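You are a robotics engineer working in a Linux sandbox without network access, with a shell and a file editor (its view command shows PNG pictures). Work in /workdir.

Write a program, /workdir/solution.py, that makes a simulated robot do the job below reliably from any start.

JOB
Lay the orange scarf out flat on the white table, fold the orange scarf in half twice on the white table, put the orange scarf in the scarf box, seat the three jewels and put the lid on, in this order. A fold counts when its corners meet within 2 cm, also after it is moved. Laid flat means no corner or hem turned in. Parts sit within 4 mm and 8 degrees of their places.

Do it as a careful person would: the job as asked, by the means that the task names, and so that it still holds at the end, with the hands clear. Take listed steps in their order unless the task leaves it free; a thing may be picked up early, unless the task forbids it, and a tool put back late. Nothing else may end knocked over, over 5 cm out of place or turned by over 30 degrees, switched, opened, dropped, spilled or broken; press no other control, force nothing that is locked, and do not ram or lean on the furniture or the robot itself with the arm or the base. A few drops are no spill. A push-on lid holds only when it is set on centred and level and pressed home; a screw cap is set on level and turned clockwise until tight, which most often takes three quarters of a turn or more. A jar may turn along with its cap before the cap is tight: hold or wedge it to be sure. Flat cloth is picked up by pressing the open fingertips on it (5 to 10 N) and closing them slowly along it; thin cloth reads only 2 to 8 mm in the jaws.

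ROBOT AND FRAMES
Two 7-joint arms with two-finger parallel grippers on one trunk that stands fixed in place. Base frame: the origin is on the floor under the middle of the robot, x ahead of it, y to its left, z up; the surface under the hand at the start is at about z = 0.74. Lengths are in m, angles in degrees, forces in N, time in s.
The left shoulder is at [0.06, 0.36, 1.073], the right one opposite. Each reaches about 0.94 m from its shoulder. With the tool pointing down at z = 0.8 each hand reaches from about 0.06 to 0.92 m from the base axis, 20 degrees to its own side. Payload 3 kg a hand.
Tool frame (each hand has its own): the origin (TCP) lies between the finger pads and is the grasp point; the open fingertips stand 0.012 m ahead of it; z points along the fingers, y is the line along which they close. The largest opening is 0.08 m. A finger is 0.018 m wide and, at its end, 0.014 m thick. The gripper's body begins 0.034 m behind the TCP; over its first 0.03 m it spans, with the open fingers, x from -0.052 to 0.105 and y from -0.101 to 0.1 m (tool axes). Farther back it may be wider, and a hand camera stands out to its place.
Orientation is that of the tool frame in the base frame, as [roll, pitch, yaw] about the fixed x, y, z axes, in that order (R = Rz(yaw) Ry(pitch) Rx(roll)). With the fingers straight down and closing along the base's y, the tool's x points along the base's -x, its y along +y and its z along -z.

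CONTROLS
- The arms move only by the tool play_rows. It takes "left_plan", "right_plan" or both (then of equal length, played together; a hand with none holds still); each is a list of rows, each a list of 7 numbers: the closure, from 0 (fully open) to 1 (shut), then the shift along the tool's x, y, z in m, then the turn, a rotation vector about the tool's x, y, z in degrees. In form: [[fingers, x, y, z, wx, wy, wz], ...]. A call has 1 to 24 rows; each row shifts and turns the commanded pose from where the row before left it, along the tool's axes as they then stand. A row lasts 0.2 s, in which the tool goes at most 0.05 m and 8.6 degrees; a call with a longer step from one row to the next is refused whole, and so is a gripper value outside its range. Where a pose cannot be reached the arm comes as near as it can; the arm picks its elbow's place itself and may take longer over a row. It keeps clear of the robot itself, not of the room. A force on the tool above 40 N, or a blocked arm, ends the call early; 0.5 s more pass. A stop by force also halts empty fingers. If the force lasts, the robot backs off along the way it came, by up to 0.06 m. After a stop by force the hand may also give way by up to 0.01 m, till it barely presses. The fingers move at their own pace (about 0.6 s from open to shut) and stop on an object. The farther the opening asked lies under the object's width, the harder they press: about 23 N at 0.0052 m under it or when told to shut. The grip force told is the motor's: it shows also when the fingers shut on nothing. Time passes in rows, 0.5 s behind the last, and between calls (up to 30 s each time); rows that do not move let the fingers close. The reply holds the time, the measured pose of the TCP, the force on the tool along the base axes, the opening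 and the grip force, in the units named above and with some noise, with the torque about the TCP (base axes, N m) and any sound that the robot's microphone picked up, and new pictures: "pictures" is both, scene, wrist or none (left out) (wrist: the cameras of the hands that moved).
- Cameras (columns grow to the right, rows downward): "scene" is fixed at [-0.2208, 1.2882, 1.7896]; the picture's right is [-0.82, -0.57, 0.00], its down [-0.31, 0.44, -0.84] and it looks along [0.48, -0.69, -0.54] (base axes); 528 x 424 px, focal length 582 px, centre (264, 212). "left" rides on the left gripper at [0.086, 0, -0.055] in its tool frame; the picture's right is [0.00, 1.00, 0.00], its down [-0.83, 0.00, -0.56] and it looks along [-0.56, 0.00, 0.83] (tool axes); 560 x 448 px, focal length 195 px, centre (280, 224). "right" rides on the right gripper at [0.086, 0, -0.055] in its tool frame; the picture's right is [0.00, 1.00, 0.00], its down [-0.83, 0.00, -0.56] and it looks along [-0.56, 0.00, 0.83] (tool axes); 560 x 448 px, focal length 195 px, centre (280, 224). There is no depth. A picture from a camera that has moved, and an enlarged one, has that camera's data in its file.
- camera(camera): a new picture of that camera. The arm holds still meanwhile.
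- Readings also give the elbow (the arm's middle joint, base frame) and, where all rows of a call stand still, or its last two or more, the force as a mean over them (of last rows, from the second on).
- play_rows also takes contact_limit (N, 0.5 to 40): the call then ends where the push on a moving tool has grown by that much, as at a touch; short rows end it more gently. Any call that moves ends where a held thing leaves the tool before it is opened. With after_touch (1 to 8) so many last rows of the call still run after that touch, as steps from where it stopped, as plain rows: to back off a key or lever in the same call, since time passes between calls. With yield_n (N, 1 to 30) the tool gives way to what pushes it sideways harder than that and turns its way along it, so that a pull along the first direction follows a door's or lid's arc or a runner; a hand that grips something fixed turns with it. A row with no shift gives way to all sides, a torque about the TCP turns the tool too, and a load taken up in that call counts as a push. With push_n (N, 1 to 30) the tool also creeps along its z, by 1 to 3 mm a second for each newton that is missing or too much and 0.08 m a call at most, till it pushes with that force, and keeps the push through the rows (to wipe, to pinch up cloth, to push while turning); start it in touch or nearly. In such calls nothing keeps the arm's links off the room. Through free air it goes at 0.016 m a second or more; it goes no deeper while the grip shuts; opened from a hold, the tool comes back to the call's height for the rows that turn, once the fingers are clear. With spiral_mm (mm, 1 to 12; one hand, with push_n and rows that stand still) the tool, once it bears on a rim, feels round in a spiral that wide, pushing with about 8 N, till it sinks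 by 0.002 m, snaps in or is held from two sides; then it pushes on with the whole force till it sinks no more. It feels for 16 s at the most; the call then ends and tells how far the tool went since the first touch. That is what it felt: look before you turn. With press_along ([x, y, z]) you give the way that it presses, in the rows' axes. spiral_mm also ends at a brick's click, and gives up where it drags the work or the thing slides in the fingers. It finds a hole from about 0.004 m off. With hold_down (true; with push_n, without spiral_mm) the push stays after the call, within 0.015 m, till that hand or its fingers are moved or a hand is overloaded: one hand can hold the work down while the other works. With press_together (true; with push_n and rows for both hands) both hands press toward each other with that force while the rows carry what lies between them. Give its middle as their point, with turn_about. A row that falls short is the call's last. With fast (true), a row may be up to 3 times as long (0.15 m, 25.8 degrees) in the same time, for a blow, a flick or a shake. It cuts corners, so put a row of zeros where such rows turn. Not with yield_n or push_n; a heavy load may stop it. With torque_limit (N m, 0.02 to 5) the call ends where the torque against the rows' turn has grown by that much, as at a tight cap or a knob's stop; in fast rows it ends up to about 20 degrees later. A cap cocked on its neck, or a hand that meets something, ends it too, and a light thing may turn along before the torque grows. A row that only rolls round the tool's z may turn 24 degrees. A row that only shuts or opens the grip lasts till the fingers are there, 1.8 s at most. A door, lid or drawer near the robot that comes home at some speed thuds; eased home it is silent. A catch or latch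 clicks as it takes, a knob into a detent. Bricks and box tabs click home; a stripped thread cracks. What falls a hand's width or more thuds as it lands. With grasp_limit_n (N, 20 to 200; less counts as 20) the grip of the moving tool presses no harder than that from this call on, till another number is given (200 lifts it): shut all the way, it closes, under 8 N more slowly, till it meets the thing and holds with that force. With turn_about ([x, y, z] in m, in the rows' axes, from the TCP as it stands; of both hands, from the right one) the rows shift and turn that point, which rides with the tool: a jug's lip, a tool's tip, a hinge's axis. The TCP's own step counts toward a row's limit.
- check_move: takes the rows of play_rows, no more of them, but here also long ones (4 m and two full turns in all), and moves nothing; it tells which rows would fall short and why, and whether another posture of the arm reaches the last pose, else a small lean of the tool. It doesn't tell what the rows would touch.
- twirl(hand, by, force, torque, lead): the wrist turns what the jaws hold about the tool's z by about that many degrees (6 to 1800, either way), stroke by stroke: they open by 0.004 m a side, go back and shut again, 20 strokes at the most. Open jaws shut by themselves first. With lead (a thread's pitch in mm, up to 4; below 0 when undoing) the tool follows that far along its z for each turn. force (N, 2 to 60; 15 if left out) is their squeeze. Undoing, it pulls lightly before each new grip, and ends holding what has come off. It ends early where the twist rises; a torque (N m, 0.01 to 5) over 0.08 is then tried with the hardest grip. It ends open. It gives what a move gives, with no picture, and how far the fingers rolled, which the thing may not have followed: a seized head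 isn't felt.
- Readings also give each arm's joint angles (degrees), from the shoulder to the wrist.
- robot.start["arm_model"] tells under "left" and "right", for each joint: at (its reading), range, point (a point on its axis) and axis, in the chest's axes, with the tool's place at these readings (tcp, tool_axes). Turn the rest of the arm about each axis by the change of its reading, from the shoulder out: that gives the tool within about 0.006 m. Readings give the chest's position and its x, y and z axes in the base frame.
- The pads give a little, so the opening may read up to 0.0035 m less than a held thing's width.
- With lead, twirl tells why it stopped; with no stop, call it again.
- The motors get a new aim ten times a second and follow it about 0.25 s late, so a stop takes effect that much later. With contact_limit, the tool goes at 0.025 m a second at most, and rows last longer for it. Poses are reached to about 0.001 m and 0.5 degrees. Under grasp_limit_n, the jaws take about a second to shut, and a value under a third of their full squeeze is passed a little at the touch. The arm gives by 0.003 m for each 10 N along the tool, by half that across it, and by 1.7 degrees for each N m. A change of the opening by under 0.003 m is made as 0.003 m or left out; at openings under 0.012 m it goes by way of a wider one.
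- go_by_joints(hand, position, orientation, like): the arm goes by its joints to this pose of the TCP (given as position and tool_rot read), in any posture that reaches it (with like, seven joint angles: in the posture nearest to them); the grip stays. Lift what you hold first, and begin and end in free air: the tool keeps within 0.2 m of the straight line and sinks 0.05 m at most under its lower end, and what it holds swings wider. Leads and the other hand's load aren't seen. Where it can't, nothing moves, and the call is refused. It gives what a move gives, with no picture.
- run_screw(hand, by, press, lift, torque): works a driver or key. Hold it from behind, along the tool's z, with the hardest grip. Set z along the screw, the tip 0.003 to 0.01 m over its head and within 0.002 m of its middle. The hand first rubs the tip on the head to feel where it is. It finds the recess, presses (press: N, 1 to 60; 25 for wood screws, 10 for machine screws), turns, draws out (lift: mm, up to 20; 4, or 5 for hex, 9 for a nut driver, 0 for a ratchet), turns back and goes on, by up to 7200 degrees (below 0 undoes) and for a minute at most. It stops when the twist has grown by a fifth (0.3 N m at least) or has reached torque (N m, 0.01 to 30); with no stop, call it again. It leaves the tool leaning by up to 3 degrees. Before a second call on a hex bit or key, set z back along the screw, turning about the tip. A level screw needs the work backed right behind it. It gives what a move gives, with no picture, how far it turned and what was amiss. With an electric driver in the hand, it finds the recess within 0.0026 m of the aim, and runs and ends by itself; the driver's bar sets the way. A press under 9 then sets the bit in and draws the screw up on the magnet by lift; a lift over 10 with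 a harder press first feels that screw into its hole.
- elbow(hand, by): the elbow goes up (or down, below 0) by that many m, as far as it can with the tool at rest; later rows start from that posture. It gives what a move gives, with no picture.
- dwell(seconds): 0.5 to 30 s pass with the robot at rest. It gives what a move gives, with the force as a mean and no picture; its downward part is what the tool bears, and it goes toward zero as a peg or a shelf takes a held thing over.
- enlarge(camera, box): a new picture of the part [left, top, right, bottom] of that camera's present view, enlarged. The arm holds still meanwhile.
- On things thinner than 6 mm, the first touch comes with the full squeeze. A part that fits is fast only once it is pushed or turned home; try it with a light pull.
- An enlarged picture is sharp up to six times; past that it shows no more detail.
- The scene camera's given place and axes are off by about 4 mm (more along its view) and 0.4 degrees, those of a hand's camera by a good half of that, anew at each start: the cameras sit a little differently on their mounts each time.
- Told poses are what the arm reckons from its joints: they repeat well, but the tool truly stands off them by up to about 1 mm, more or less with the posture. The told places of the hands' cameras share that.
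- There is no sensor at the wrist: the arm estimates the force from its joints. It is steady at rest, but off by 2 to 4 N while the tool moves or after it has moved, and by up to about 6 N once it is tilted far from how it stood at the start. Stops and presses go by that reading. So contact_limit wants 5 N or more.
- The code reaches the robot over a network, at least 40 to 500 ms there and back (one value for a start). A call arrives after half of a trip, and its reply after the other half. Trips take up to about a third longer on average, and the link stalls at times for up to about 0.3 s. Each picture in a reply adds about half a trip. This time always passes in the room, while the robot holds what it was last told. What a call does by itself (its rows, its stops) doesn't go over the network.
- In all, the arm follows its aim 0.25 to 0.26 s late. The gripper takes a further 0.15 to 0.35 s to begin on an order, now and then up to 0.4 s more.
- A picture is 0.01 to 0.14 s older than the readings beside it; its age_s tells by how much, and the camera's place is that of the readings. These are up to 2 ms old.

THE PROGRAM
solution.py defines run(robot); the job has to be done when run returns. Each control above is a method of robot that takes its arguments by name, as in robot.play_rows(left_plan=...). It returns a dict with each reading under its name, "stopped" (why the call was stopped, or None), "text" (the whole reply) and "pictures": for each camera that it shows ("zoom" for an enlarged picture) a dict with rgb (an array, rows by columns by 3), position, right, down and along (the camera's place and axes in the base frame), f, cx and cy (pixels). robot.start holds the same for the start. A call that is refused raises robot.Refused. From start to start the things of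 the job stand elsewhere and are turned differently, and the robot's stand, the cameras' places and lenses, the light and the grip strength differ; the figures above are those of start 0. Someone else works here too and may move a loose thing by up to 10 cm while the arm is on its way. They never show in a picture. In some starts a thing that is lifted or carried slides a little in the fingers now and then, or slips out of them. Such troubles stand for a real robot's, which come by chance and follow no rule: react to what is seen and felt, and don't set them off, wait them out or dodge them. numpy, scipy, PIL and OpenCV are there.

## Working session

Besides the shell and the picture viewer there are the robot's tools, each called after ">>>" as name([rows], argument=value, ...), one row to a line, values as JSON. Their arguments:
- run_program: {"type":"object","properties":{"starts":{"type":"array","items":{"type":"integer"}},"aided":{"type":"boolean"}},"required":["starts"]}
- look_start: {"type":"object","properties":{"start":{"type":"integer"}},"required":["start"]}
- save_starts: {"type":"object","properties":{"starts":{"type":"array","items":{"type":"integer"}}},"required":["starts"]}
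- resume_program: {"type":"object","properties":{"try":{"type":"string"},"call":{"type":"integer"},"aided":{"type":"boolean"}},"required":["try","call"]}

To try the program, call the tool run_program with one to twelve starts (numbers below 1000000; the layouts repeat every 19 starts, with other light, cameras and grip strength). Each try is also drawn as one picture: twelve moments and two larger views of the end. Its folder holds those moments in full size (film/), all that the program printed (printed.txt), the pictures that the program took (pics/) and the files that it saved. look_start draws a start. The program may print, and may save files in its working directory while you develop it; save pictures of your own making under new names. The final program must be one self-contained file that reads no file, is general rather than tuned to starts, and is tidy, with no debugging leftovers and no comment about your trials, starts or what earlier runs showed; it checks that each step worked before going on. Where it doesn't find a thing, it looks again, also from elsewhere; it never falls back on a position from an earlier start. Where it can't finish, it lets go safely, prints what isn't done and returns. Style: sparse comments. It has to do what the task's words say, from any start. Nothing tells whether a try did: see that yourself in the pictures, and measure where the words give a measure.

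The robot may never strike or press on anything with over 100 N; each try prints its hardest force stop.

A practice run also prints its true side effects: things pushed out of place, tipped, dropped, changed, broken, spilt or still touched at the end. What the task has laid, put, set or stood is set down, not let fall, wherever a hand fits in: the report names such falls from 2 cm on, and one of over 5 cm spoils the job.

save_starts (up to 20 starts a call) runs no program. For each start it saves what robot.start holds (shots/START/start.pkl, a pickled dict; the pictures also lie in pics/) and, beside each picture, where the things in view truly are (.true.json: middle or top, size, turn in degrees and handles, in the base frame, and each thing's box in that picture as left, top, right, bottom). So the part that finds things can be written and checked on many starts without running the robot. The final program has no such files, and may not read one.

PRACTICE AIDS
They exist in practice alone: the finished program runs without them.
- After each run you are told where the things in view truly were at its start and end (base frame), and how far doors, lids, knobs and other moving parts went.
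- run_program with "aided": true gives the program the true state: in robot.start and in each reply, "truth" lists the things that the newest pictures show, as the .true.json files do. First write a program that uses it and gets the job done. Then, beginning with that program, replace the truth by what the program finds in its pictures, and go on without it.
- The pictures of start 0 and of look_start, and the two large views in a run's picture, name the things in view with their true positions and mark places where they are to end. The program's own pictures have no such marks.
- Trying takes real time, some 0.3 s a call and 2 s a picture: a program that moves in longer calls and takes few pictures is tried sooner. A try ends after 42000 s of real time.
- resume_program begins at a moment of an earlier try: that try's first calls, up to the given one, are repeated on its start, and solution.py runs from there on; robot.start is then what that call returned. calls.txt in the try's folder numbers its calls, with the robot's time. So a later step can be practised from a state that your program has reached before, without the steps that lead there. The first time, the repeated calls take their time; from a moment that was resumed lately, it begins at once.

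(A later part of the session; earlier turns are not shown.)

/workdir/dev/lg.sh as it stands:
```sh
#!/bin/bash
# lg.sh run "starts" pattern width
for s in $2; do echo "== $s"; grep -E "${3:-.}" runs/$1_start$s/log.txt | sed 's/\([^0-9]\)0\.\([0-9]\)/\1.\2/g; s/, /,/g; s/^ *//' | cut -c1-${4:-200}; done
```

View /workdir/runs/026_start38/film.png

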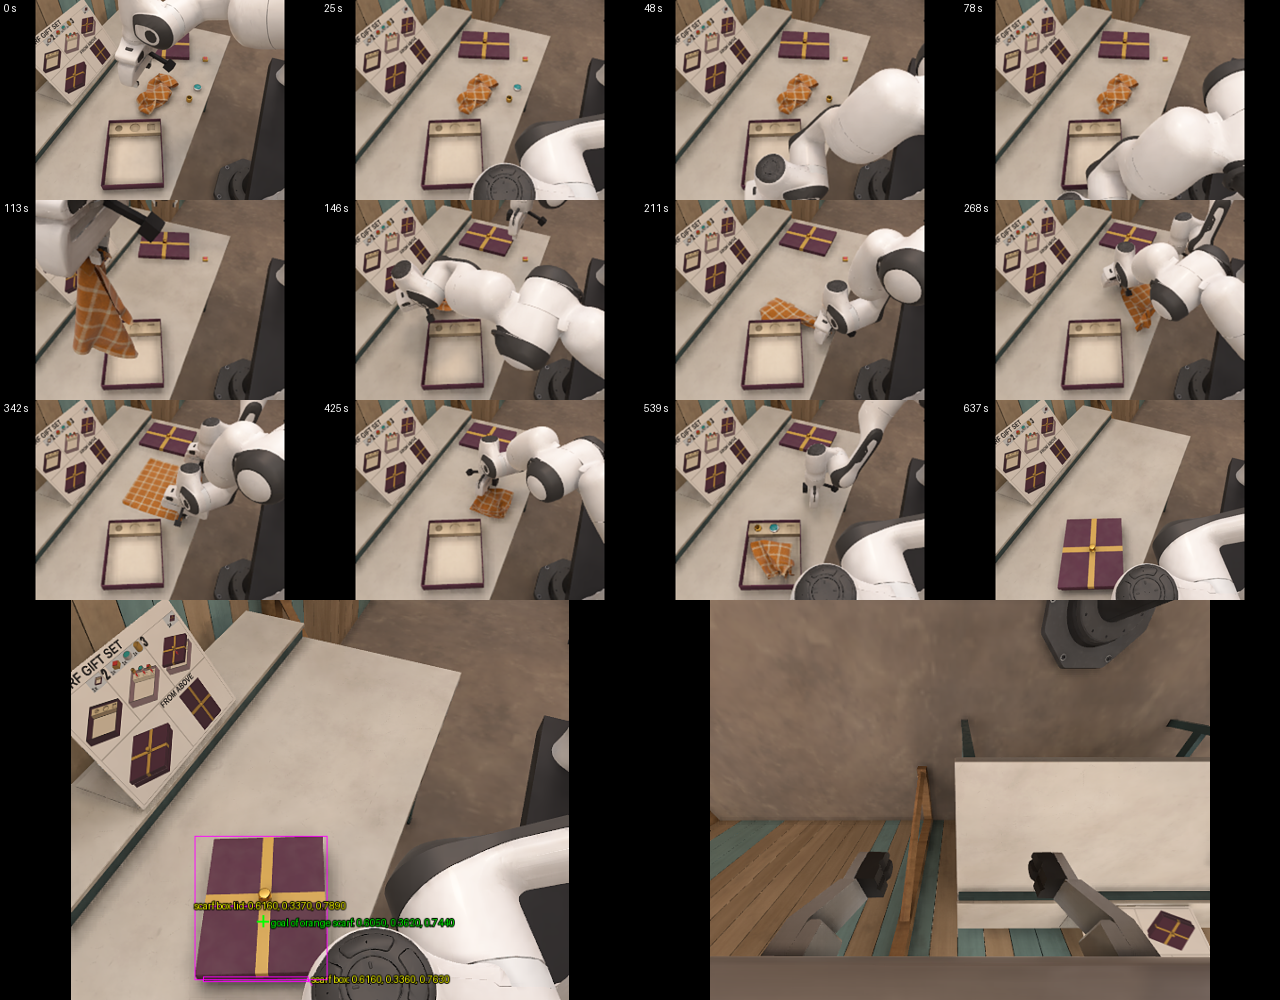

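```bash
cd /workdir && dev/lg.sh 026 "42 44 45 46" "watch|trail|taut|apex|hem|layers|behind|fold2|over |packed|TROUBLE|CRASH|CAP|TEXT" 175
```

```text
== 42
70|3 watch [.1546,.2884] .0318 7.289 [.0361,.0398,.0537,.0581] [0,0,0,0] [[.599,.03,.741],[.697,-.021,.741],[.637,-.115,.763],[.63,-.011,.787]] .21
118|12 TROUBLE the ring was missed ['clear_with_right','move','take_jewel','grip'] {'left': [.56,.449,1.362,-78.401,-.4,.1],'right': [.644,-.178,.764,32.099,.1,-.3]} {'left': 
172|24 trail [.5395,-.126] 51.4766 .256 [[.743,.188,.842],[.653,-.005,.753],[.537,-.126,.741],[.591,.005,.743]] .32
192|28 taut .3636 .4478 {'left': .0032,'right': .0019}
208|33 apex [.5565,-.073] 53.1823 .257 178.0632 .2998 [[.42,.114,.744],[.382,-.124,.744],[.4,-.279,.77],[.557,-.072,.741]] .33
227|37 taut .28 .2923 {'left': .0019,'right': .0019}
245|39 watch [.3434,.3393] .0756 .4658 [.0469,.1177,.0126,.0296] [1,0,1,0] [[.413,.061,.752],[.588,-.064,.743],[.707,-.215,.776],[.749,.108,.741]] .59
279|45 trail [.4965,-.123] 33.34 .2129 [[.712,.222,.84],[.611,-.011,.749],[.494,-.123,.744],[.565,.104,.754]] .29
303|50 taut .3836 .4735 {'left': .0042,'right': .0032}
315|53 apex [.5505,-.112] 50.7695 .2337 168.1767 .3522 [[.43,.14,.741],[.544,-.113,.748],[.399,-.296,.756],[.54,-.093,.741]] .33
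334|56 apex [.5585,-.118] 48.3399 .2345 172.5685 .3217 [[.446,.148,.755],[.553,-.118,.747],[.399,-.296,.756],[.543,-.101,.741]] .32
354|59 apex [.5635,-.121] 46.8982 .2353 176.099 .3359 [[.461,.147,.754],[.56,-.121,.744],[.399,-.296,.756],[.548,-.108,.741]] .32
374|63 TROUBLE the second corner was not pinched ['run','fold_and_pack','lay_flat','open_out','take_apex'] {'left': [.537,-.125,.861,-43.274,15.0,.097],'right': [.403,-.293,.7
404|65 watch [.1728,.4699] .0405 -5.2624 [.0314,.0125,.1323,.1178] [0,0,0,1] [[.46,.148,.755],[.569,-.123,.741],[.421,-.325,.741],[.563,-.104,.741]] .33
441|70 trail [.4965,-.1] 27.6779 .185 [[.71,.225,.847],[.603,-.015,.749],[.492,-.103,.752],[.611,-.022,.747]] .32
467|75 taut .3633 .467 {'left': .0029,'right': .0029}
479|78 apex [.5725,-.082] 50.8125 .2697 -163.7806 .2703 [[.455,.066,.741],[.573,-.079,.741],[.395,-.291,.791],[.523,-.113,.741]] .4
497|81 taut .28 .2852 {'left': .0022,'right': .0026}
514|83 watch [.363,.3533] .1127 3.5396 [.0082,.0419,.0244,.0128] [1,0,1,1] [[.395,.078,.741],[.746,.08,.741],[.747,-.238,.761],[.458,-.263,.748]] .88
550|87 trail [.3715,-.004] 38.01 .2816 [[.531,.004,.741],[.728,.201,.84],[.57,-.007,.741],[.35,.019,.745]] .38
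555|88 trail [.4245,.07] .7882 .1749 [[.6,.063,.741],[.771,.23,.839],[.638,.052,.741],[.42,.077,.746]] .35
580|92 taut .3622 .4766 {'left': .0032,'right': .0029}
592|94 apex [.5925,-.093] 46.4307 .2754 -176.1578 .3072 [[.597,-.083,.743],[.359,.04,.654],[.568,-.087,.749],[.385,-.294,.774]] .41
610|97 taut .28 .283 {'left': .0013,'right': .0026}
629|99 watch [.3549,.3265] .0927 7.3996 [.0345,.0876,.0041,.0164] [1,1,1,1] [[.503,-.266,.741],[.378,.014,.741],[.722,.087,.749],[.732,-.226,.748]] .73
662|105 trail [.4405,-.101] 41.126 .2948 [[.437,-.109,.741],[.545,-.017,.742],[.733,.203,.857],[.571,.078,.741]] .37
681|112 trail [.4465,-.094] 42.1489 .3277 [[.444,-.1,.742],[.546,-.016,.742],[.733,.203,.857],[.572,.078,.741]] .37
704|120 taut .3813 .4758 {'left': .0016,'right': .0032}
720|124 apex [.5875,-.099] 46.4739 .2673 -175.2914 .315 [[.399,-.31,.756],[.558,-.118,.762],[.413,.092,.75],[.586,-.095,.748]] .42
742|129 taut .28 .2888 {'left': .0022,'right': .0022}
748|131 CAP
== 44
105|5 watch [.1576,.2756] .0286 -40.7026 [.0164,.0574,.0491,.0437] [0,1,0,0] [[.593,.132,.742],[.668,.067,.741],[.482,-.017,.741],[.6,.079,.788]] .21
137|11 trail [.4745,-.0211] 42.3794 .2497 [[.724,.286,.84],[.601,.108,.74],[.474,-.02,.741],[.543,.156,.741]] .36
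154|15 trail [.4825,-.0151] 42.0159 .3011 [[.724,.286,.84],[.602,.109,.74],[.483,-.014,.741],[.545,.157,.741]] .35
175|19 taut .3622 .4497 {'left': .0115,'right': .0022}
189|22 apex [.6155,.0029] 42.9942 .2915 -176.3249 .2996 [[.478,.19,.741],[.616,.005,.744],[.398,-.198,.757],[.546,.005,.741]] .5
205|25 taut .28 .2882 {'left': .0022,'right': .0022}
222|27 watch [.3596,.3534] .1225 1.2508 [.008,.0248,.013,.0132] [0,0,0,1] [[.403,.189,.741],[.75,.183,.755],[.765,-.145,.741],[.429,-.145,.748]] .96
253|33 trail [.4555,.0039] 38.4795 .2913 [[.711,.306,.84],[.567,.094,.742],[.456,.004,.747],[.555,.115,.754]] .34
271|37 taut .3773 .4761 {'left': .0029,'right': .0018}
282|39 apex [.5925,.0259] 50.948 .3014 -178.4209 .3313 [[.407,.246,.747],[.566,.024,.755],[.405,-.208,.792],[.591,.037,.741]] .41
303|44 apex [.6015,.0379] 51.0909 .3164 -168.7304 .3019 [[.405,.247,.746],[.576,.033,.757],[.405,-.208,.792],[.603,.041,.741]] .41
318|47 taut .28 .2914 {'left': .0022,'right': .0018}
334|50 watch [.2353,.4687] .0618 44.4242 [.0048,.0202,.1492,.1887] [1,0,0,1] [[.409,.211,.75],[.735,.179,.758],[.763,-.104,.765],[.736,.185,.741]] .51
345|51    TEXT ['stopped in row 13 (left hand): the force on the tool passed its limit at 40 N (the readings are from after the stop); the commanded pose is now the measured o
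364|55 trail [.4405,-.0041] 30.5713 .2024 [[.707,.309,.829],[.599,.143,.741],[.441,-.003,.741],[.589,.126,.749]] .28
386|59 taut .3915 .475 {'left': .0032,'right': .0018}
397|61 apex [.6005,.0219] 49.4117 .3013 -171.4525 .2904 [[.456,.23,.741],[.582,.03,.75],[.389,-.207,.783],[.6,.022,.741]] .41
413|63 taut .28 .3027 {'left': .0022,'right': .0018}
429|65 watch [.5021,.2373] .0581 -44.5233 [.2228,.0085,.2199,.0091] [0,0,0,0] [[.408,.209,.748],[.731,.179,.764],[.757,-.143,.758],[.744,.168,.741]] .48
438|66    TEXT ['stopped in row 7 (left hand): the force on the tool passed its limit at 40 N (the readings are from after the stop); the commanded pose is now the measured on
440|66    TEXT ['stopped in row 5 (left hand): the force on the tool passed its limit at 40 N (the readings are from after the stop); the commanded pose is now the measured on
459|69 trail [.4945,-.0551] 51.0856 .2546 [[.712,.304,.838],[.583,.189,.741],[.495,-.054,.741],[.557,.132,.754]] .32
476|73 taut .3955 .4779 {'left': .0029,'right': .0018}
487|75 apex [.5975,-.0001] 47.0477 .2844 176.3028 .3057 [[.431,.252,.749],[.576,.025,.757],[.408,-.209,.768],[.597,.001,.741]] .41
501|78 taut .28 .2931 {'left': .0022,'right': .0018}
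518|80 watch [.3736,.323] .0923 1.5482 [.0069,.092,.0212,.0029] [1,0,1,0] [[.386,.176,.746],[.469,.038,.75],[.735,-.125,.779],[.735,.161,.741]] .72
551|84 trail [.3855,.0229] 43.003 .2712 [[.617,.038,.744],[.387,.022,.741],[.534,.082,.749],[.727,.286,.84]] .4
555|84 trail [.4465,.0919] 38.3958 .2674 [[.678,.087,.744],[.448,.092,.741],[.6,.14,.747],[.769,.315,.839]] .37
577|87 taut .375 .4793 {'left': .0022,'right': .0029}
591|90 apex [.6145,.0159] 46.956 .3081 -178.087 .2869 [[.556,.016,.741],[.407,-.21,.767],[.611,.019,.749],[.369,.21,.72]] .52
611|93 taut .28 .3171 {'left': .0025,'right': .0025}
628|94 watch [.3623,.3582] .1231 4.3511 [.0071,.0057,.0101,.0225] [1,1,1,0] [[.417,-.176,.745],[.745,-.124,.741],[.743,.196,.747],[.394,.178,.741]] .97
671|99 watch [.3578,.3547] .1218 .3515 [.0141,.0117,.0041,.0244] [1,1,1,0] [[.429,-.153,.746],[.75,-.124,.741],[.773,.201,.745],[.435,.194,.741]] .97
671|99 TROUBLE the scarf did not come to lie flat ['run','fold_and_pack','lay_flat'] {'left': [.489,.02,1.129,.1,-.1,.1],'right': [.361,-.6,1.05,.3,-.3,.0]} {'left': .0799,'ri
689|100 watch [.3578,.3547] .122 .3504 [.0149,.0117,.0041,.0235] [1,1,1,0] [[.429,-.153,.746],[.75,-.124,.741],[.773,.201,.745],[.435,.194,.741]] .97
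726|107 watch [.3468,.358] .1163 -2.9184 [.023,.0112,.0074,.0226] [1,1,1,0] [[.411,-.153,.75],[.72,-.142,.741],[.757,.182,.745],[.444,.189,.741]] .91
759|114 watch [.3395,.3559] .1133 .1897 [.0188,.0183,.0049,.0236] [1,1,1,0] [[.424,-.154,.741],[.72,-.13,.741],[.743,.196,.745],[.435,.184,.741]] .89
796|122 watch [.3287,.3559] .1097 -1.9937 [.0043,.027,.0014,.0276] [1,1,1,0] [[.431,-.16,.741],[.704,-.144,.741],[.743,.181,.745],[.433,.183,.741]] .87
836|129 watch [.3266,.359] .1112 -2.0454 [.0022,.0284,.0046,.0275] [1,0,1,0] [[.439,-.159,.741],[.704,-.147,.741],[.742,.177,.746],[.442,.185,.741]] .88
841|130    TEXT ['stopped in row 15 (left hand): the force on the tool passed its limit at 40 N (the readings are from after the stop); the commanded pose is now the measured 
841|130 TROUBLE stopped in row 15 (left hand): the force on the tool passed its limit at 40 N (the readings are from after the stop); the commanded pose is now the measured on
849|130 CAP
== 45
47|2 TROUBLE the ring was missed ['run','fold_and_pack','clear_with_left','move','take_jewel','grip'] {'left': [.783,.023,.765,-40.154,5.602,1.493],'right': [.358,-.598,1.048,
67|2 TROUBLE the ring is not where it was ['run','fold_and_pack','clear_with_left','move','take_jewel','close_look'] {'left': [.766,.016,.865,-124.9,-.1,-.2],'right': [.361,-.
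139|5 watch [.1297,.293] .0256 -28.8278 [.0092,.0313,.0455,.0529] [1,1,0,0] [[.624,.125,.741],[.702,.049,.741],[.566,-.035,.75],[.618,.042,.793]] .2
207|18 trail [.5735,-.1245] 54.1607 .2489 [[.779,.233,.836],[.699,.011,.741],[.572,-.126,.741],[.679,.062,.741]] .35
222|21 trail [.5785,-.1175] 52.7081 .3011 [[.779,.233,.836],[.699,.012,.741],[.578,-.118,.742],[.679,.062,.741]] .35
243|25 taut .3778 .474 {'left': .0036,'right': .0029}
253|26 apex [.6515,-.0505] 47.4349 .288 -171.8194 .2807 [[.536,.031,.742],[.65,-.049,.746],[.45,-.275,.76],[.584,-.057,.742]] .44
273|31 taut .28 .2986 {'left': .0026,'right': .0022}
290|33 watch [.0646,.148] .0056 24.1022 [.0313,.0239,.0106,.0039] [1,0,0,0] [[.454,.135,.741],[.799,.137,.751],[.82,-.187,.741],[.495,-.189,.757]] .97
319|37 trail [.5775,-.0875] 59.5586 .329 [[.58,.032,.741],[.576,-.09,.743],[.663,.097,.741],[.749,.255,.846]] .51
336|41 taut .3601 .4323 {'left': .0019,'right': .0019}
346|43 apex [.6165,.0005] 56.5526 .2885 178.1673 .3484 [[.632,-.057,.741],[.46,-.241,.771],[.65,-.017,.741],[.399,.127,.761]] .46
366|47 taut .28 .2939 {'left': .0024,'right': .0019}
382|49 watch [.3623,.3566] .1218 -4.7479 [.0105,.0093,.0238,.0185] [1,1,0,0] [[.469,-.186,.741],[.81,-.193,.741],[.842,.121,.741],[.499,.164,.741]] .97
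420|53 watch [.1,.3563] .0244 1.3859 [.014,.0087,.0183,.0462] [1,1,0,0] [[.474,-.213,.745],[.817,-.186,.741],[.809,.143,.741],[.479,.135,.742]] .97
461|57 watch [.0977,.3575] .0226 3.4064 [.0161,.0094,.0478,.0521] [1,1,0,1] [[.475,-.216,.744],[.815,-.179,.741],[.796,.15,.741],[.472,.131,.742]] .96
497|62 watch [.3613,.3583] .1224 3.4627 [.0179,.0094,.0179,.0172] [1,1,1,1] [[.472,-.214,.741],[.816,-.178,.741],[.797,.15,.741],[.471,.133,.742]] .97
534|66 watch [.3567,.3564] .0734 1.5534 [.0144,.0149,.1792,.0172] [1,0,0,1] [[.471,-.208,.741],[.801,-.186,.741],[.794,.145,.741],[.468,.134,.742]] .95
534|66 TROUBLE the scarf did not come to lie flat ['run','fold_and_pack','lay_flat'] {'left': [.541,-.034,1.13,.3,.1,.2],'right': [.359,-.6,1.049,-.001,-.3,.2]} {'left': .0799
551|66 watch [.0956,.3549] .0235 .7742 [.0108,.0159,.0203,.0404] [1,0,0,0] [[.471,-.208,.741],[.801,-.186,.741],[.794,.145,.741],[.468,.134,.742]] .95
597|73 trail [.5825,-.0945] 63.7 .3289 [[.586,.027,.749],[.581,-.095,.741],[.664,.099,.741],[.77,.266,.836]] .52
614|76 taut .365 .436 {'left': .0022,'right': .0024}
624|78 apex [.6495,-.0355] 47.4973 .284 -167.3824 .2942 [[.625,-.06,.741],[.46,-.246,.768],[.649,-.034,.741],[.412,.117,.682]] .46
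644|81 taut .28 .2989 {'left': .0022,'right': .0022}
660|83 watch [.0978,.3154] .0207 2.3373 [.0095,.0092,.042,.0527] [1,1,1,1] [[.468,-.227,.741],[.804,-.183,.741],[.8,.136,.744],[.459,.126,.741]] .98
701|87 trail [.5655,-.1175] 57.9597 .3187 [[.648,.009,.752],[.565,-.119,.741],[.595,.112,.741],[.778,.236,.841]] .41
723|91 taut .3931 .475 {'left': .0022,'right': .0026}
735|92 apex [.6615,-.0495] 46.1241 .2956 -173.5461 .3029 [[.613,-.057,.741],[.463,-.263,.767],[.662,-.045,.741],[.507,.094,.741]] .48
756|95 taut .28 .3008 {'left': .0022,'right': .0026}
771|97 watch [.3566,.3573] .0871 3.235 [.0113,.0102,.126,.025] [1,0,1,0] [[.465,-.232,.741],[.802,-.187,.743],[.798,.133,.742],[.452,.12,.741]] .97
815|106 trail [.7055,-.0715] 58.9581 .3088 [[.693,-.073,.745],[.75,.107,.741],[.785,.255,.784],[.608,.076,.741]] .35
824|110    TEXT ['stopped in row 3 (right hand): the held thing left the tool; the commanded pose is now the measured one']
831|112 trail [.7315,-.0705] 94.5277 .3209 [[.701,-.063,.743],[.752,.105,.741],[.785,.256,.784],[.61,.075,.741]] .35
847|117 taut .2808 .3346 {'left': .0026,'right': .0019}
861|122 apex [.6325,.0365] 52.5106 .2921 176.6622 .3936 [[.494,-.152,.75],[.625,.066,.745],[.453,.139,.741],[.586,-.068,.759]] .43
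881|126 taut .28 .3166 {'left': .0024,'right': .0017}
897|128 watch [.3458,.3557] .1087 13.3187 [.0041,.0146,.0219,.0624] [1,1,0,1] [[.747,-.151,.741],[.79,.154,.741],[.467,.09,.741],[.553,-.241,.741]] .84
914|130 CAP
== 46
67|3 watch [.163,.2499] .0275 -16.6144 [.0485,.0294,.0524,.0103] [0,1,0,1] [[.628,.217,.741],[.707,.137,.741],[.609,.08,.776],[.607,.17,.79]] .21
138|15 trail [.6055,.0427] 55.8716 .2437 [[.596,.045,.741],[.605,.095,.742],[.773,.306,.786],[.723,.305,.741]] .3
160|20 taut .3213 .375 {'left': .0022,'right': .0018}
171|22 apex [.6315,.0147] 35.064 .2172 161.4409 .3111 [[.499,-.136,.745],[.634,.017,.741],[.476,.24,.755],[.561,.189,.742]] .49
192|26    TEXT ['stopped in row 1 (left hand): the force on the tool passed its limit at 43 N (the readings are from after the stop); the commanded pose is now the measured on
192|26 TROUBLE stopped in row 1 (left hand): the force on the tool passed its limit at 43 N (the readings are from after the stop); the commanded pose is now the measured one 
227|29 watch [.1561,.2479] .0286 3.4166 [.0376,.0309,.0403,.0339] [0,1,0,0] [[.621,.129,.741],[.586,.021,.756],[.544,.005,.741],[.652,.077,.741]] .23
261|36 trail [.5135,.0327] 64.5315 .1514 [[.772,.344,.839],[.609,.171,.742],[.511,.027,.746],[.662,.136,.741]] .29
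281|40 taut .3856 .4628 {'left': .0022,'right': .0018}
293|43 apex [.6225,.0867] 55.7509 .296 -168.0172 .3412 [[.415,.203,.647],[.618,.098,.761],[.458,-.171,.758],[.619,.073,.742]] .38
315|48 apex [.6285,.1017] 56.3602 .3116 -157.1464 .3242 [[.404,.209,.656],[.628,.106,.747],[.458,-.169,.756],[.625,.079,.741]] .39
339|52 apex [.6345,.1107] 56.3684 .3225 -150.2776 .3012 [[.397,.211,.66],[.634,.114,.746],[.458,-.169,.755],[.63,.079,.741]] .39
360|55 TROUBLE the second corner was not pinched ['run','fold_and_pack','lay_flat','open_out','take_apex'] {'left': [.609,.102,.861,-33.396,15.1,.386],'right': [.456,-.158,.78
387|57 watch [.211,.382] .0455 .0 [.0,.025,.095,.1306] [0,0,0,0] [[.399,.211,.662],[.634,.11,.745],[.456,-.173,.741],[.632,.078,.741]] .39
398|58    TEXT ['stopped in row 12 (left hand): the force on the tool passed its limit at 40 N (the readings are from after the stop); the commanded pose is now the measured o
417|62 trail [.6735,.0197] 51.8695 .2354 [[.717,.349,.777],[.827,.221,.749],[.674,.02,.741],[.75,.256,.741]] .26
436|65 taut .3157 .3832 {'left': .0029,'right': .0022}
451|67 apex [.5735,.1177] 62.8466 .2616 -172.0949 .3215 [[.379,.269,.706],[.572,.12,.75],[.448,-.116,.78],[.564,.093,.741]] .27
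472|71 taut .28 .2745 {'left': .0022,'right': .0022}
492|73 watch [.3567,.3466] .1058 3.8141 [.0088,.0396,.0281,.0132] [1,1,0,0] [[.452,.229,.745],[.793,.224,.751],[.785,-.087,.758],[.51,-.113,.742]] .83
538|79 watch [.3535,.3574] .12 -2.1017 [.0101,.0124,.0203,.0015] [0,1,0,1] [[.469,.242,.747],[.8,.217,.751],[.804,-.119,.747],[.462,-.102,.742]] .96
575|83 trail [.4635,.0747] 33.487 .315 [[.595,.17,.741],[.473,.071,.752],[.664,.102,.741],[.787,.331,.861]] .44
597|87 taut .3901 .4687 {'left': .0022,'right': .0022}
608|88 apex [.6565,.0577] 47.0724 .2951 -175.4295 .3057 [[.659,.069,.746],[.468,-.159,.782],[.595,.025,.741],[.412,.221,.666]] .49
625|90 taut .28 .2918 {'left': .0022,'right': .0018}
645|92 watch [.3661,.3512] .1209 3.7614 [.0021,.0103,.0267,.0292] [1,1,1,0] [[.785,.224,.741],[.81,-.086,.745],[.475,-.124,.746],[.443,.223,.741]] .95
680|95 watch [.354,.354] .1212 -.7985 [.0074,.0142,.0107,.0203] [1,1,0,0] [[.804,.237,.748],[.794,-.098,.746],[.471,-.105,.755],[.464,.239,.745]] .96
716|99 watch [.3531,.3554] .1213 .5968 [.0117,.0175,.0095,.0202] [1,0,0,0] [[.8,.246,.747],[.798,-.091,.747],[.476,-.102,.754],[.465,.239,.743]] .95
752|108 trail [.5775,.0067] 50.8036 .3627 [[.627,.142,.754],[.576,.004,.745],[.615,.146,.744],[.772,.345,.854]] .47
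776|116 taut .3662 .4732 {'left': .0032,'right': .0025}
788|120 apex [.6605,.0467] 45.2755 .293 -177.8523 .3167 [[.584,.038,.752],[.454,-.163,.77],[.661,.053,.741],[.449,.252,.756]] .51
807|124 taut .28 .2861 {'left': .0018,'right': .0025}
825|126 watch [.3587,.3536] .122 2.7927 [.0029,.0114,.0172,.0276] [1,0,1,0] [[.468,-.118,.741],[.8,-.092,.741],[.8,.223,.741],[.45,.224,.744]] .96
825|126 TROUBLE the scarf did not come to lie flat ['run','fold_and_pack','lay_flat'] {'left': [.538,.068,1.13,.2,.2,-.1],'right': [.358,-.599,1.048,-.102,-.4,.3]} {'left': .0
844|127 watch [.358,.3539] .1219 2.6898 [.003,.0114,.0168,.0278] [1,0,1,0] [[.468,-.118,.741],[.8,-.092,.741],[.8,.223,.741],[.45,.224,.744]] .96
863|130 CAP
```

```bash
cd /workdir && dev/lg.sh 026 "49 51 52 55" "watch|trail|taut|apex|hem|layers|behind|fold2|over |packed|TROUBLE|CRASH|CAP|TEXT" 175
```

```text
== 49
80|3 watch [.132,.2924] .0264 -29.0938 [.0093,.0347,.0445,.0531] [1,1,0,0] [[.624,.125,.741],[.702,.049,.741],[.566,-.035,.75],[.618,.042,.793]] .2
90|5    TEXT ['stopped in row 13 (left hand): the force on the tool passed its limit at 40 N (the readings are from after the stop); the commanded pose is now the measured one
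143|16 trail [.5585,-.0148] 26.9994 .2176 [[.547,-.013,.743],[.729,-.047,.741],[.779,.224,.817],[.77,.069,.741]] .3
159|20 taut .295 .3763 {'left': .002,'right': .0012}
169|22 apex [.6955,-.0658] 36.0464 .2979 167.5165 .3012 [[.467,-.251,.764],[.698,-.064,.741],[.425,.094,.749],[.622,.029,.743]] .47
194|26 apex [.7045,-.0648] 35.1382 .3058 167.8162 .2869 [[.467,-.251,.764],[.702,-.063,.753],[.426,.092,.75],[.623,.029,.743]] .48
210|29 taut .28 .2875 {'left': .0019,'right': .0012}
227|31 watch [.3605,.3383] .114 1.023 [.0159,.0148,.0127,.0121] [1,1,1,0] [[.806,-.221,.741],[.793,.109,.743],[.451,.06,.748],[.46,-.226,.741]] .9
257|37 trail [.4945,-.0828] 37.8316 .3047 [[.493,-.088,.741],[.589,.019,.741],[.8,.196,.867],[.64,.015,.749]] .38
278|41 taut .3878 .4737 {'left': .0033,'right': .0021}
288|44 apex [.6525,-.0898] 45.3349 .281 -177.062 .2856 [[.459,-.302,.756],[.654,-.088,.742],[.499,.058,.741],[.62,-.052,.741]] .44
308|47    TEXT ['stopped in row 5 (right hand): the held thing left the tool; the commanded pose is now the measured one']
308|47 taut .28 .3181 {'left': .0021,'right': .0}
314|49 TROUBLE the scarf slipped from the fingers ['run','fold_and_pack','lay_flat','spread_over_edge','haul'] {'left': [.779,.089,.78,-.2,.0,.1],'right': [.78,-.214,.781,45.0
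340|51 watch [.3454,.1896] .0443 -19.1511 [.0081,.0349,.012,.1517] [1,0,1,0] [[.515,.2,.745],[.783,.1,.744],[.478,.207,.743],[.567,.027,.742]] .36
369|56 trail [.4955,-.0818] 47.7628 .2763 [[.598,.064,.741],[.775,.207,.841],[.599,.045,.744],[.494,-.081,.741]] .43
387|58 taut .3832 .4741 {'left': .0022,'right': .0019}
397|60 TROUBLE the scarf is not where it was ['run','fold_and_pack','lay_flat','open_out','take_apex','outline'] {'left': [.59,.038,1.1,.1,-.1,.1],'right': [.456,-.289,.78,-.2
420|62 TROUBLE the scarf is not where it was ['run','fold_and_pack','watch','outline'] {'left': [.54,-.062,1.13,-.099,.3,.1],'right': [.361,-.599,1.05,.201,-.3,-.2]} {'left': 
435|62 TROUBLE the scarf is not where it was ['run','fold_and_pack','watch','outline'] {'left': [.539,-.063,1.13,.001,-.2,-.2],'right': [.359,-.599,1.049,-.001,.2,-.2]} {'left
452|63 TROUBLE the scarf is not where it was ['run','fold_and_pack','watch','outline'] {'left': [.54,-.063,1.13,.0,-.2,-.1],'right': [.361,-.598,1.052,-.099,.1,.3]} {'left': .
466|64 TROUBLE the scarf is not where it was ['run','fold_and_pack','watch','outline'] {'left': [.54,-.062,1.13,.0,-.2,.0],'right': [.361,-.601,1.051,-.3,.0,-.2]} {'left': .08
482|64 TROUBLE the scarf is not where it was ['run','fold_and_pack','watch','outline'] {'left': [.54,-.062,1.129,-.2,.0,.3],'right': [.362,-.601,1.05,.2,.0,-.1]} {'left': .08,
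498|65 TROUBLE the scarf is not where it was ['run','fold_and_pack','watch','outline'] {'left': [.541,-.062,1.129,-.4,.0,-.3],'right': [.359,-.599,1.05,.2,.0,-.2]} {'left': .0
514|65 TROUBLE the scarf is not where it was ['run','fold_and_pack','watch','outline'] {'left': [.542,-.062,1.13,.2,.0,.1],'right': [.359,-.599,1.05,.0,.0,.2]} {'left': .08,'r
532|66 TROUBLE the scarf is not where it was ['run','fold_and_pack','watch','outline'] {'left': [.539,-.061,1.13,.2,.2,-.1],'right': [.359,-.598,1.052,.0,.0,.2]} {'left': .08,
549|66 TROUBLE the scarf is not where it was ['run','fold_and_pack','watch','outline'] {'left': [.541,-.064,1.128,-.2,.0,.0],'right': [.362,-.6,1.051,-.2,-.1,-.2]} {'left': .0
566|67 TROUBLE the scarf is not where it was ['run','fold_and_pack','watch','outline'] {'left': [.54,-.063,1.129,-.2,.1,-.1],'right': [.358,-.6,1.05,.1,.1,.0]} {'left': .08,'r
581|67 TROUBLE the scarf is not where it was ['run','fold_and_pack','watch','outline'] {'left': [.54,-.062,1.13,-.0,-.1,.1],'right': [.361,-.598,1.05,.1,-.1,.0]} {'left': .08,
598|68 TROUBLE the scarf is not where it was ['run','fold_and_pack','watch','outline'] {'left': [.54,-.063,1.13,.1,-.1,.0],'right': [.359,-.599,1.051,-.4,-.1,-.0]} {'left': .0
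== 51
50|2    TEXT ['stopped in row 11 (left hand): the held thing left the tool; the commanded pose is now the measured one']
50|2 TROUBLE stopped in row 11 (left hand): the held thing left the tool; the commanded pose is now the measured one ['run','fold_and_pack','clear_with_left','move','set_down'
67|3 watch [.1411,.3189] .031 -11.9442 [.0424,.013,.0472,.0485] [0,1,0,1] [[.662,.105,.741],[.753,.035,.741],[.572,-.147,.741],[.681,.059,.8]] .21
143|16 trail [.4815,-.0257] 32.927 .2842 [[.48,-.033,.741],[.586,.093,.743],[.778,.27,.855],[.624,.043,.741]] .42
161|19 trail [.4975,-.0287] 47.6327 .3336 [[.489,-.026,.741],[.587,.094,.743],[.778,.27,.855],[.624,.044,.741]] .41
178|23 taut .3781 .4759 {'left': .0023,'right': .0019}
190|25 apex [.6575,-.0347] 44.9688 .2847 -176.676 .2979 [[.451,-.237,.756],[.628,-.026,.741],[.472,.108,.741],[.659,-.032,.741]] .44
210|29 taut .28 .2937 {'left': .0023,'right': .0019}
227|31 watch [.36,.3474] .1179 1.4581 [.0046,.0213,.0118,.0118] [1,1,1,1] [[.789,-.188,.741],[.482,-.201,.741],[.455,.135,.744],[.804,.133,.742]] .93
265|36 watch [.3591,.3539] .1222 -2.6352 [.0049,.0113,.0095,.0126] [1,1,1,0] [[.813,-.194,.741],[.465,-.173,.742],[.477,.169,.745],[.824,.15,.744]] .97
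303|41 watch [.3536,.3539] .1212 -.6228 [.0119,.0155,.0077,.0122] [0,0,1,0] [[.808,-.181,.741],[.468,-.172,.741],[.47,.164,.744],[.806,.163,.746]] .96
332|46 trail [.4695,-.0437] 48.3561 .2819 [[.583,.074,.745],[.468,-.045,.741],[.57,.058,.741],[.778,.268,.847]] .51
354|50 taut .4172 .4786 {'left': .0017,'right': .0019}
365|52 apex [.6645,-.0087] 47.4528 .307 -177.9009 .3062 [[.668,-.002,.741],[.458,-.241,.763],[.634,-.032,.746],[.403,.195,.728]] .5
386|56 taut .28 .2895 {'left': .0019,'right': .0021}
402|57 watch [.3569,.3598] .1222 2.0527 [.006,.0074,.0206,.0283] [1,1,0,0] [[.798,.167,.741],[.801,-.155,.741],[.463,-.186,.746],[.451,.167,.742]] .97
439|61 watch [.356,.3608] .1228 -2.4281 [.0071,.0102,.0125,.0269] [1,1,0,0] [[.825,.16,.741],[.798,-.176,.741],[.463,-.176,.743],[.475,.174,.742]] .97
452|63    TEXT ['stopped in row 9 (left hand): the held thing left the tool; the commanded pose is now the measured one']
476|65 watch [.3574,.3619] .1235 -2.2103 [.0064,.0082,.0131,.0271] [1,1,0,0] [[.826,.156,.741],[.799,-.18,.741],[.462,-.181,.744],[.475,.171,.742]] .98
476|65 TROUBLE the scarf did not come to lie flat ['run','fold_and_pack','lay_flat'] {'left': [.542,-.005,1.13,.3,.0,-.2],'right': [.36,-.6,1.051,.0,.0,-.1]} {'left': .0781,'r
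494|66 watch [.3571,.3618] .1234 -2.3695 [.0058,.008,.0131,.027] [1,1,0,0] [[.826,.156,.741],[.799,-.18,.741],[.462,-.181,.744],[.475,.171,.742]] .98
535|70 watch [.3552,.3606] .1219 -1.8779 [.006,.0159,.0105,.0271] [1,1,0,0] [[.826,.16,.741],[.8,-.177,.741],[.474,-.181,.741],[.475,.169,.741]] .97
572|75 watch [.3554,.3589] .1192 -3.6239 [.0072,.0195,.0098,.0305] [1,1,0,0] [[.826,.148,.741],[.782,-.19,.741],[.466,-.18,.741],[.477,.168,.741]] .95
584|76    TEXT ['stopped in row 9 (left hand): the held thing left the tool; the commanded pose is now the measured one']
614|80 watch [.3548,.3549] .1196 -4.7809 [.0075,.0305,.0101,.0232] [1,1,0,0] [[.826,.145,.741],[.781,-.193,.741],[.476,-.18,.741],[.479,.17,.741]] .95
656|84 watch [.3516,.3547] .1139 -5.2538 [.0084,.0358,.0095,.0299] [1,1,0,0] [[.825,.138,.741],[.768,-.198,.741],[.477,-.179,.741],[.477,.163,.741]] .91
693|87 watch [.3387,.3537] .1067 -3.743 [.0044,.0383,.0096,.0333] [1,1,0,0] [[.804,.147,.741],[.751,-.19,.741],[.49,-.179,.741],[.473,.165,.741]] .85
734|92 watch [.3373,.3536] .105 -5.5207 [.004,.0566,.0091,.0327] [1,1,0,0] [[.796,.138,.741],[.733,-.198,.741],[.497,-.18,.745],[.462,.167,.743]] .84
734|92 TROUBLE the scarf did not come to lie flat ['run','fold_and_pack','lay_flat'] {'left': [.542,-.005,1.13,.0,.1,.1],'right': [.362,-.601,1.05,-.1,-.1,.1]} {'left': .0777,
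751|92 watch [.3381,.3535] .1051 -5.5207 [.003,.0567,.0102,.0333] [1,1,0,0] [[.796,.138,.741],[.733,-.198,.741],[.497,-.18,.745],[.462,.167,.743]] .84
795|98 watch [.3209,.3541] .1029 -9.4623 [.0089,.0584,.0093,.0265] [1,0,0,0] [[.795,.126,.741],[.717,-.207,.741],[.512,-.177,.745],[.49,.169,.744]] .82
825|103 trail [.6745,-.1107] 93.4832 .3252 [[.623,.213,.747],[.648,-.098,.76],[.597,.06,.741],[.777,.264,.838]] .4
852|112 taut .3695 .4479 {'left': .0025,'right': .0021}
863|116 apex [.6435,-.0447] 43.2765 .2567 178.4316 .3037 [[.648,-.036,.743],[.442,-.206,.79],[.571,-.099,.741],[.516,.067,.741]] .39
878|121 taut .28 .276 {'left': .0021,'right': .0021}
896|123 watch [.362,.3573] .1056 11.0409 [.0045,.0383,.033,.0576] [1,1,1,1] [[.787,.16,.741],[.762,-.167,.756],[.547,-.232,.743],[.446,.109,.741]] .83
940|130 watch [.3572,.3582] .1221 1.9547 [.0075,.0069,.0203,.0125] [1,1,0,0] [[.821,.174,.741],[.835,-.164,.741],[.488,-.182,.744],[.476,.17,.741]] .97
946|130 CAP
== 52
92|4 watch [.1305,.2925] .026 -29.0546 [.0114,.0336,.0442,.0514] [1,1,0,0] [[.624,.125,.741],[.702,.049,.741],[.566,-.035,.75],[.618,.042,.793]] .2
124|10 trail [.6695,-.0756] 66.2898 .28 [[.672,-.084,.741],[.699,.004,.741],[.817,.22,.815],[.743,.216,.741]] .33
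142|15    TEXT ['stopped in row 3 (right hand): the held thing left the tool; the commanded pose is now the measured one']
148|16 trail [.6725,-.0656] 67.5663 .3332 [[.677,-.073,.741],[.699,.006,.741],[.817,.221,.815],[.743,.217,.741]] .33
171|22 taut .3037 .3874 {'left': .0026,'right': .0023}
182|24 apex [.6785,-.0426] 35.8749 .2758 169.2824 .2889 [[.465,-.201,.754],[.679,-.045,.741],[.529,.173,.746],[.608,.038,.742]] .44
192|25    TEXT ['stopped in row 9 (left hand): the held thing left the tool; the commanded pose is now the measured one']
201|27 taut .28 .3036 {'left': .002,'right': .0}
208|29 TROUBLE the scarf slipped from the fingers ['run','fold_and_pack','lay_flat','spread_over_edge','haul'] {'left': [.779,.123,.78,-.1,-.1,.0],'right': [.778,-.163,.78,44.
235|31 watch [.3525,.234] .0503 -20.453 [.0085,.0454,.0128,.2106] [1,0,0,1] [[.499,.226,.741],[.791,.124,.746],[.48,.25,.743],[.573,.111,.74]] .39
264|35 trail [.4575,-.0506] 44.7102 .2695 [[.566,.123,.742],[.777,.248,.848],[.644,.023,.741],[.458,-.052,.741]] .43
285|39 taut .419 .4778 {'left': .002,'right': .0026}
296|42 apex [.6535,-.0166] 49.165 .3051 -178.0615 .3086 [[.658,-.01,.742],[.419,.168,.703],[.612,-.023,.741],[.455,-.249,.768]] .5
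318|45 taut .28 .3101 {'left': .002,'right': .0023}
335|48 watch [.3563,.3598] .1206 3.221 [.0138,.0069,.0219,.0169] [1,1,1,0] [[.791,.15,.741],[.451,.145,.741],[.463,-.208,.742],[.8,-.174,.741]] .96
348|49    TEXT ['stopped in row 8 (left hand): the held thing left the tool; the commanded pose is now the measured one']
349|50    TEXT ['stopped in row 2 (right hand): the held thing left the tool; the commanded pose is now the measured one']
374|53 watch [.351,.3511] .1182 .2076 [.0175,.0172,.0074,.0192] [1,1,1,0] [[.801,.162,.741],[.47,.151,.742],[.467,-.192,.752],[.791,-.175,.741]] .93
408|56 watch [.34,.352] .1134 .0 [.012,.0125,.0095,.0197] [1,1,1,0] [[.788,.16,.741],[.465,.146,.741],[.457,-.189,.75],[.781,-.178,.741]] .9
458|62 watch [.336,.3529] .1117 .2114 [.0096,.0151,.0084,.0192] [1,1,1,0] [[.788,.154,.741],[.474,.142,.741],[.469,-.19,.75],[.78,-.184,.741]] .89
503|67 watch [.3314,.3544] .1108 -2.1932 [.0074,.0186,.0079,.0217] [1,0,1,0] [[.79,.142,.741],[.476,.145,.741],[.457,-.185,.741],[.766,-.196,.741]] .88
537|72 trail [.4225,.0134] 36.1875 .2856 [[.794,.234,.859],[.614,.055,.741],[.419,.011,.747],[.603,.074,.749]] .37
542|73 trail [.4805,.0654] 30.0803 .2758 [[.834,.265,.858],[.679,.101,.741],[.481,.061,.747],[.667,.118,.743]] .35
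564|77 taut .3816 .4784 {'left': .0029,'right': .0023}
575|80 apex [.6285,-.0036] 54.6536 .3025 -174.1812 .3724 [[.401,.206,.683],[.605,-.015,.744],[.462,-.252,.765],[.627,.006,.741]] .48
596|83 taut .28 .3026 {'left': .0029,'right': .002}
614|84 watch [.3565,.3551] .1219 1.4927 [.0087,.0122,.027,.011] [1,1,0,1] [[.448,.159,.744],[.457,-.188,.741],[.806,-.175,.748],[.781,.154,.741]] .97
614|84 TROUBLE the scarf did not come to lie flat ['run','fold_and_pack','lay_flat'] {'left': [.539,-.021,1.13,.401,.2,.4],'right': [.36,-.598,1.051,.1,.2,-.1]} {'left': .08,'
634|84 watch [.3586,.3545] .1219 1.2189 [.0086,.0119,.0256,.013] [1,1,0,1] [[.448,.159,.744],[.457,-.188,.741],[.806,-.175,.748],[.781,.154,.741]] .97
674|88 watch [.354,.356] .1225 .0 [.0092,.009,.0165,.0092] [1,1,0,1] [[.478,.156,.743],[.472,-.19,.741],[.822,-.189,.746],[.816,.154,.741]] .97
713|92 watch [.3488,.3574] .1204 -.2212 [.0102,.0073,.0139,.0087] [1,1,0,1] [[.469,.155,.742],[.464,-.191,.741],[.806,-.192,.744],[.803,.153,.741]] .95
723|93    TEXT ['stopped in row 7 (right hand): the held thing left the tool; the commanded pose is now the measured one']
755|97 watch [.3434,.3582] .1172 1.828 [.0149,.0064,.0159,.0095] [1,1,0,1] [[.466,.15,.741],[.467,-.193,.741],[.804,-.182,.745],[.787,.162,.741]] .93
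795|102 watch [.3301,.3608] .1146 -2.4238 [.0067,.0156,.0142,.011] [1,0,0,1] [[.47,.155,.743],[.473,-.186,.741],[.779,-.202,.745],[.788,.141,.741]] .91
840|115 trail [.5675,-.0606] 65.636 .2582 [[.763,.258,.839],[.618,.056,.742],[.565,-.067,.759],[.674,.021,.743]] .31
860|121 taut .3521 .4517 {'left': .0038,'right': .0029}
871|124 apex [.6325,-.0206] 50.2541 .2814 178.1034 .3654 [[.476,.196,.745],[.608,-.059,.752],[.473,-.239,.773],[.632,-.001,.741]] .4
893|129 apex [.6355,-.0296] 48.5678 .2765 177.3144 .3397 [[.473,.199,.745],[.623,-.047,.749],[.473,-.239,.773],[.634,-.006,.741]] .4
899|130 CAP
== 55
56|2    TEXT ['stopped in row 9 (left hand): the held thing left the tool; the commanded pose is now the measured one']
56|2 TROUBLE stopped in row 9 (left hand): the held thing left the tool; the commanded pose is now the measured one ['run','fold_and_pack','clear_with_left','move','set_down',
104|4 watch [.1425,.2745] .0247 -38.7152 [.049,.0666,.0413,.0087] [0,0,0,0] [[.608,.077,.741],[.655,-.004,.741],[.524,-.043,.764],[.584,.025,.773]] .2
113|5    TEXT ['stopped in row 6 (left hand): the held thing left the tool; the commanded pose is now the measured one']
164|16 TROUBLE the round brooch was missed ['clear_with_right','move','take_jewel','grip'] {'left': [.561,.449,1.359,-89.9,.2,-.1],'right': [.5,-.016,.76,52.899,-.2,.3]} {'lef
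218|26 trail [.5605,-.1847] 47.3926 .2483 [[.776,.156,.836],[.607,-.006,.741],[.56,-.184,.741],[.587,.063,.741]] .36
241|31 taut .3823 .4774 {'left': .002,'right': .002}
252|34 apex [.6495,-.1307] 48.4368 .2891 176.4442 .3002 [[.461,.115,.741],[.652,-.13,.741],[.458,-.348,.772],[.622,-.128,.741]] .42
269|38 taut .28 .286 {'left': .002,'right': .002}
287|40 watch [.357,.3505] .1119 2.7927 [.0096,.0344,.0138,.0175] [1,1,1,1] [[.452,.054,.741],[.8,.062,.741],[.774,-.274,.741],[.497,-.29,.746]] .88
328|46 watch [.3521,.3521] .1194 -2.0008 [.0062,.0129,.0096,.0237] [1,1,1,0] [[.48,.061,.743],[.826,.045,.743],[.773,-.279,.74],[.475,-.281,.744]] .95
340|48    TEXT ['stopped in row 9 (right hand): the held thing left the tool; the commanded pose is now the measured one']
365|51 watch [.3535,.3561] .1198 1.0007 [.0167,.0076,.0155,.0094] [1,1,1,1] [[.482,.051,.741],[.809,.06,.744],[.825,-.283,.741],[.477,-.29,.742]] .95
409|57 watch [.3547,.3594] .1196 3.5763 [.022,.0071,.0175,.0096] [1,1,1,1] [[.48,.053,.741],[.794,.073,.744],[.827,-.27,.741],[.478,-.294,.743]] .95
449|61 watch [.3499,.3609] .1192 2.1409 [.0241,.008,.0139,.0064] [1,1,1,1] [[.48,.052,.741],[.795,.064,.744],[.814,-.285,.741],[.47,-.295,.746]] .95
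488|66 watch [.3484,.3551] .1181 1.9581 [.0171,.0102,.0134,.0071] [1,1,1,1] [[.489,.054,.741],[.794,.066,.743],[.814,-.283,.741],[.474,-.294,.746]] .94
488|66 TROUBLE the scarf did not come to lie flat ['run','fold_and_pack','lay_flat'] {'left': [.543,-.117,1.13,.101,.3,.1],'right': [.361,-.601,1.05,-.001,-.1,.3]} {'left': .0
507|67 watch [.349,.3552] .1181 1.9306 [.0178,.0101,.0125,.0067] [1,1,1,1] [[.489,.054,.741],[.794,.066,.743],[.814,-.283,.741],[.474,-.294,.746]] .94
546|72 watch [.3438,.3578] .1172 -.8551 [.0183,.0078,.0104,.0055] [1,1,1,1] [[.501,.051,.743],[.8,.048,.744],[.799,-.3,.741],[.462,-.292,.745]] .93
585|77 watch [.3413,.3568] .1159 -.7848 [.0153,.0046,.0123,.0061] [1,1,1,1] [[.496,.049,.749],[.798,.052,.744],[.802,-.299,.741],[.463,-.293,.746]] .92
626|82 watch [.3432,.3581] .1169 -.2513 [.0168,.004,.0115,.0059] [1,1,1,1] [[.496,.046,.75],[.799,.052,.744],[.804,-.298,.741],[.463,-.296,.745]] .93
664|86 watch [.3457,.3583] .1177 -.7639 [.0207,.0067,.0107,.0062] [1,1,1,1] [[.5,.046,.746],[.8,.049,.744],[.801,-.303,.741],[.461,-.296,.744]] .93
706|91 watch [.3431,.3567] .1154 1.8476 [.0264,.0039,.0147,.007] [1,1,1,1] [[.485,.048,.755],[.779,.066,.744],[.8,-.284,.741],[.459,-.294,.745]] .92
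743|94 watch [.3422,.3599] .1151 1.4502 [.0275,.0057,.0133,.0095] [1,1,1,1] [[.49,.05,.755],[.781,.066,.744],[.799,-.284,.741],[.458,-.29,.745]] .91
743|94 TROUBLE the scarf did not come to lie flat ['run','fold_and_pack','lay_flat'] {'left': [.544,-.119,1.13,.2,.0,.2],'right': [.36,-.6,1.05,.101,.3,.1]} {'left': .0782,'ri
763|95 watch [.3423,.3588] .1151 1.2189 [.0262,.0057,.0142,.0113] [1,1,1,1] [[.49,.05,.755],[.781,.066,.744],[.799,-.284,.741],[.458,-.29,.745]] .91
808|102 watch [.3442,.3603] .1159 3.4752 [.0246,.0051,.0162,.0121] [1,1,1,1] [[.488,.051,.753],[.776,.078,.743],[.808,-.27,.741],[.468,-.295,.745]] .92
847|110 watch [.3442,.3585] .1155 2.3373 [.0296,.0065,.0139,.008] [1,1,1,1] [[.491,.05,.754],[.78,.069,.744],[.802,-.281,.741],[.464,-.295,.745]] .92
862|114    TEXT ['stopped in row 9 (right hand): the held thing left the tool; the commanded pose is now the measured one']
887|119 watch [.3439,.3577] .1151 1.8476 [.0281,.0051,.0148,.008] [1,1,1,1] [[.49,.051,.755],[.78,.069,.744],[.801,-.281,.741],[.462,-.293,.744]] .91
926|127 watch [.3438,.3571] .1154 1.8934 [.0292,.0041,.0145,.0077] [1,1,1,1] [[.492,.05,.755],[.78,.069,.743],[.801,-.282,.741],[.46,-.292,.746]] .92
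943|130 CAP
```

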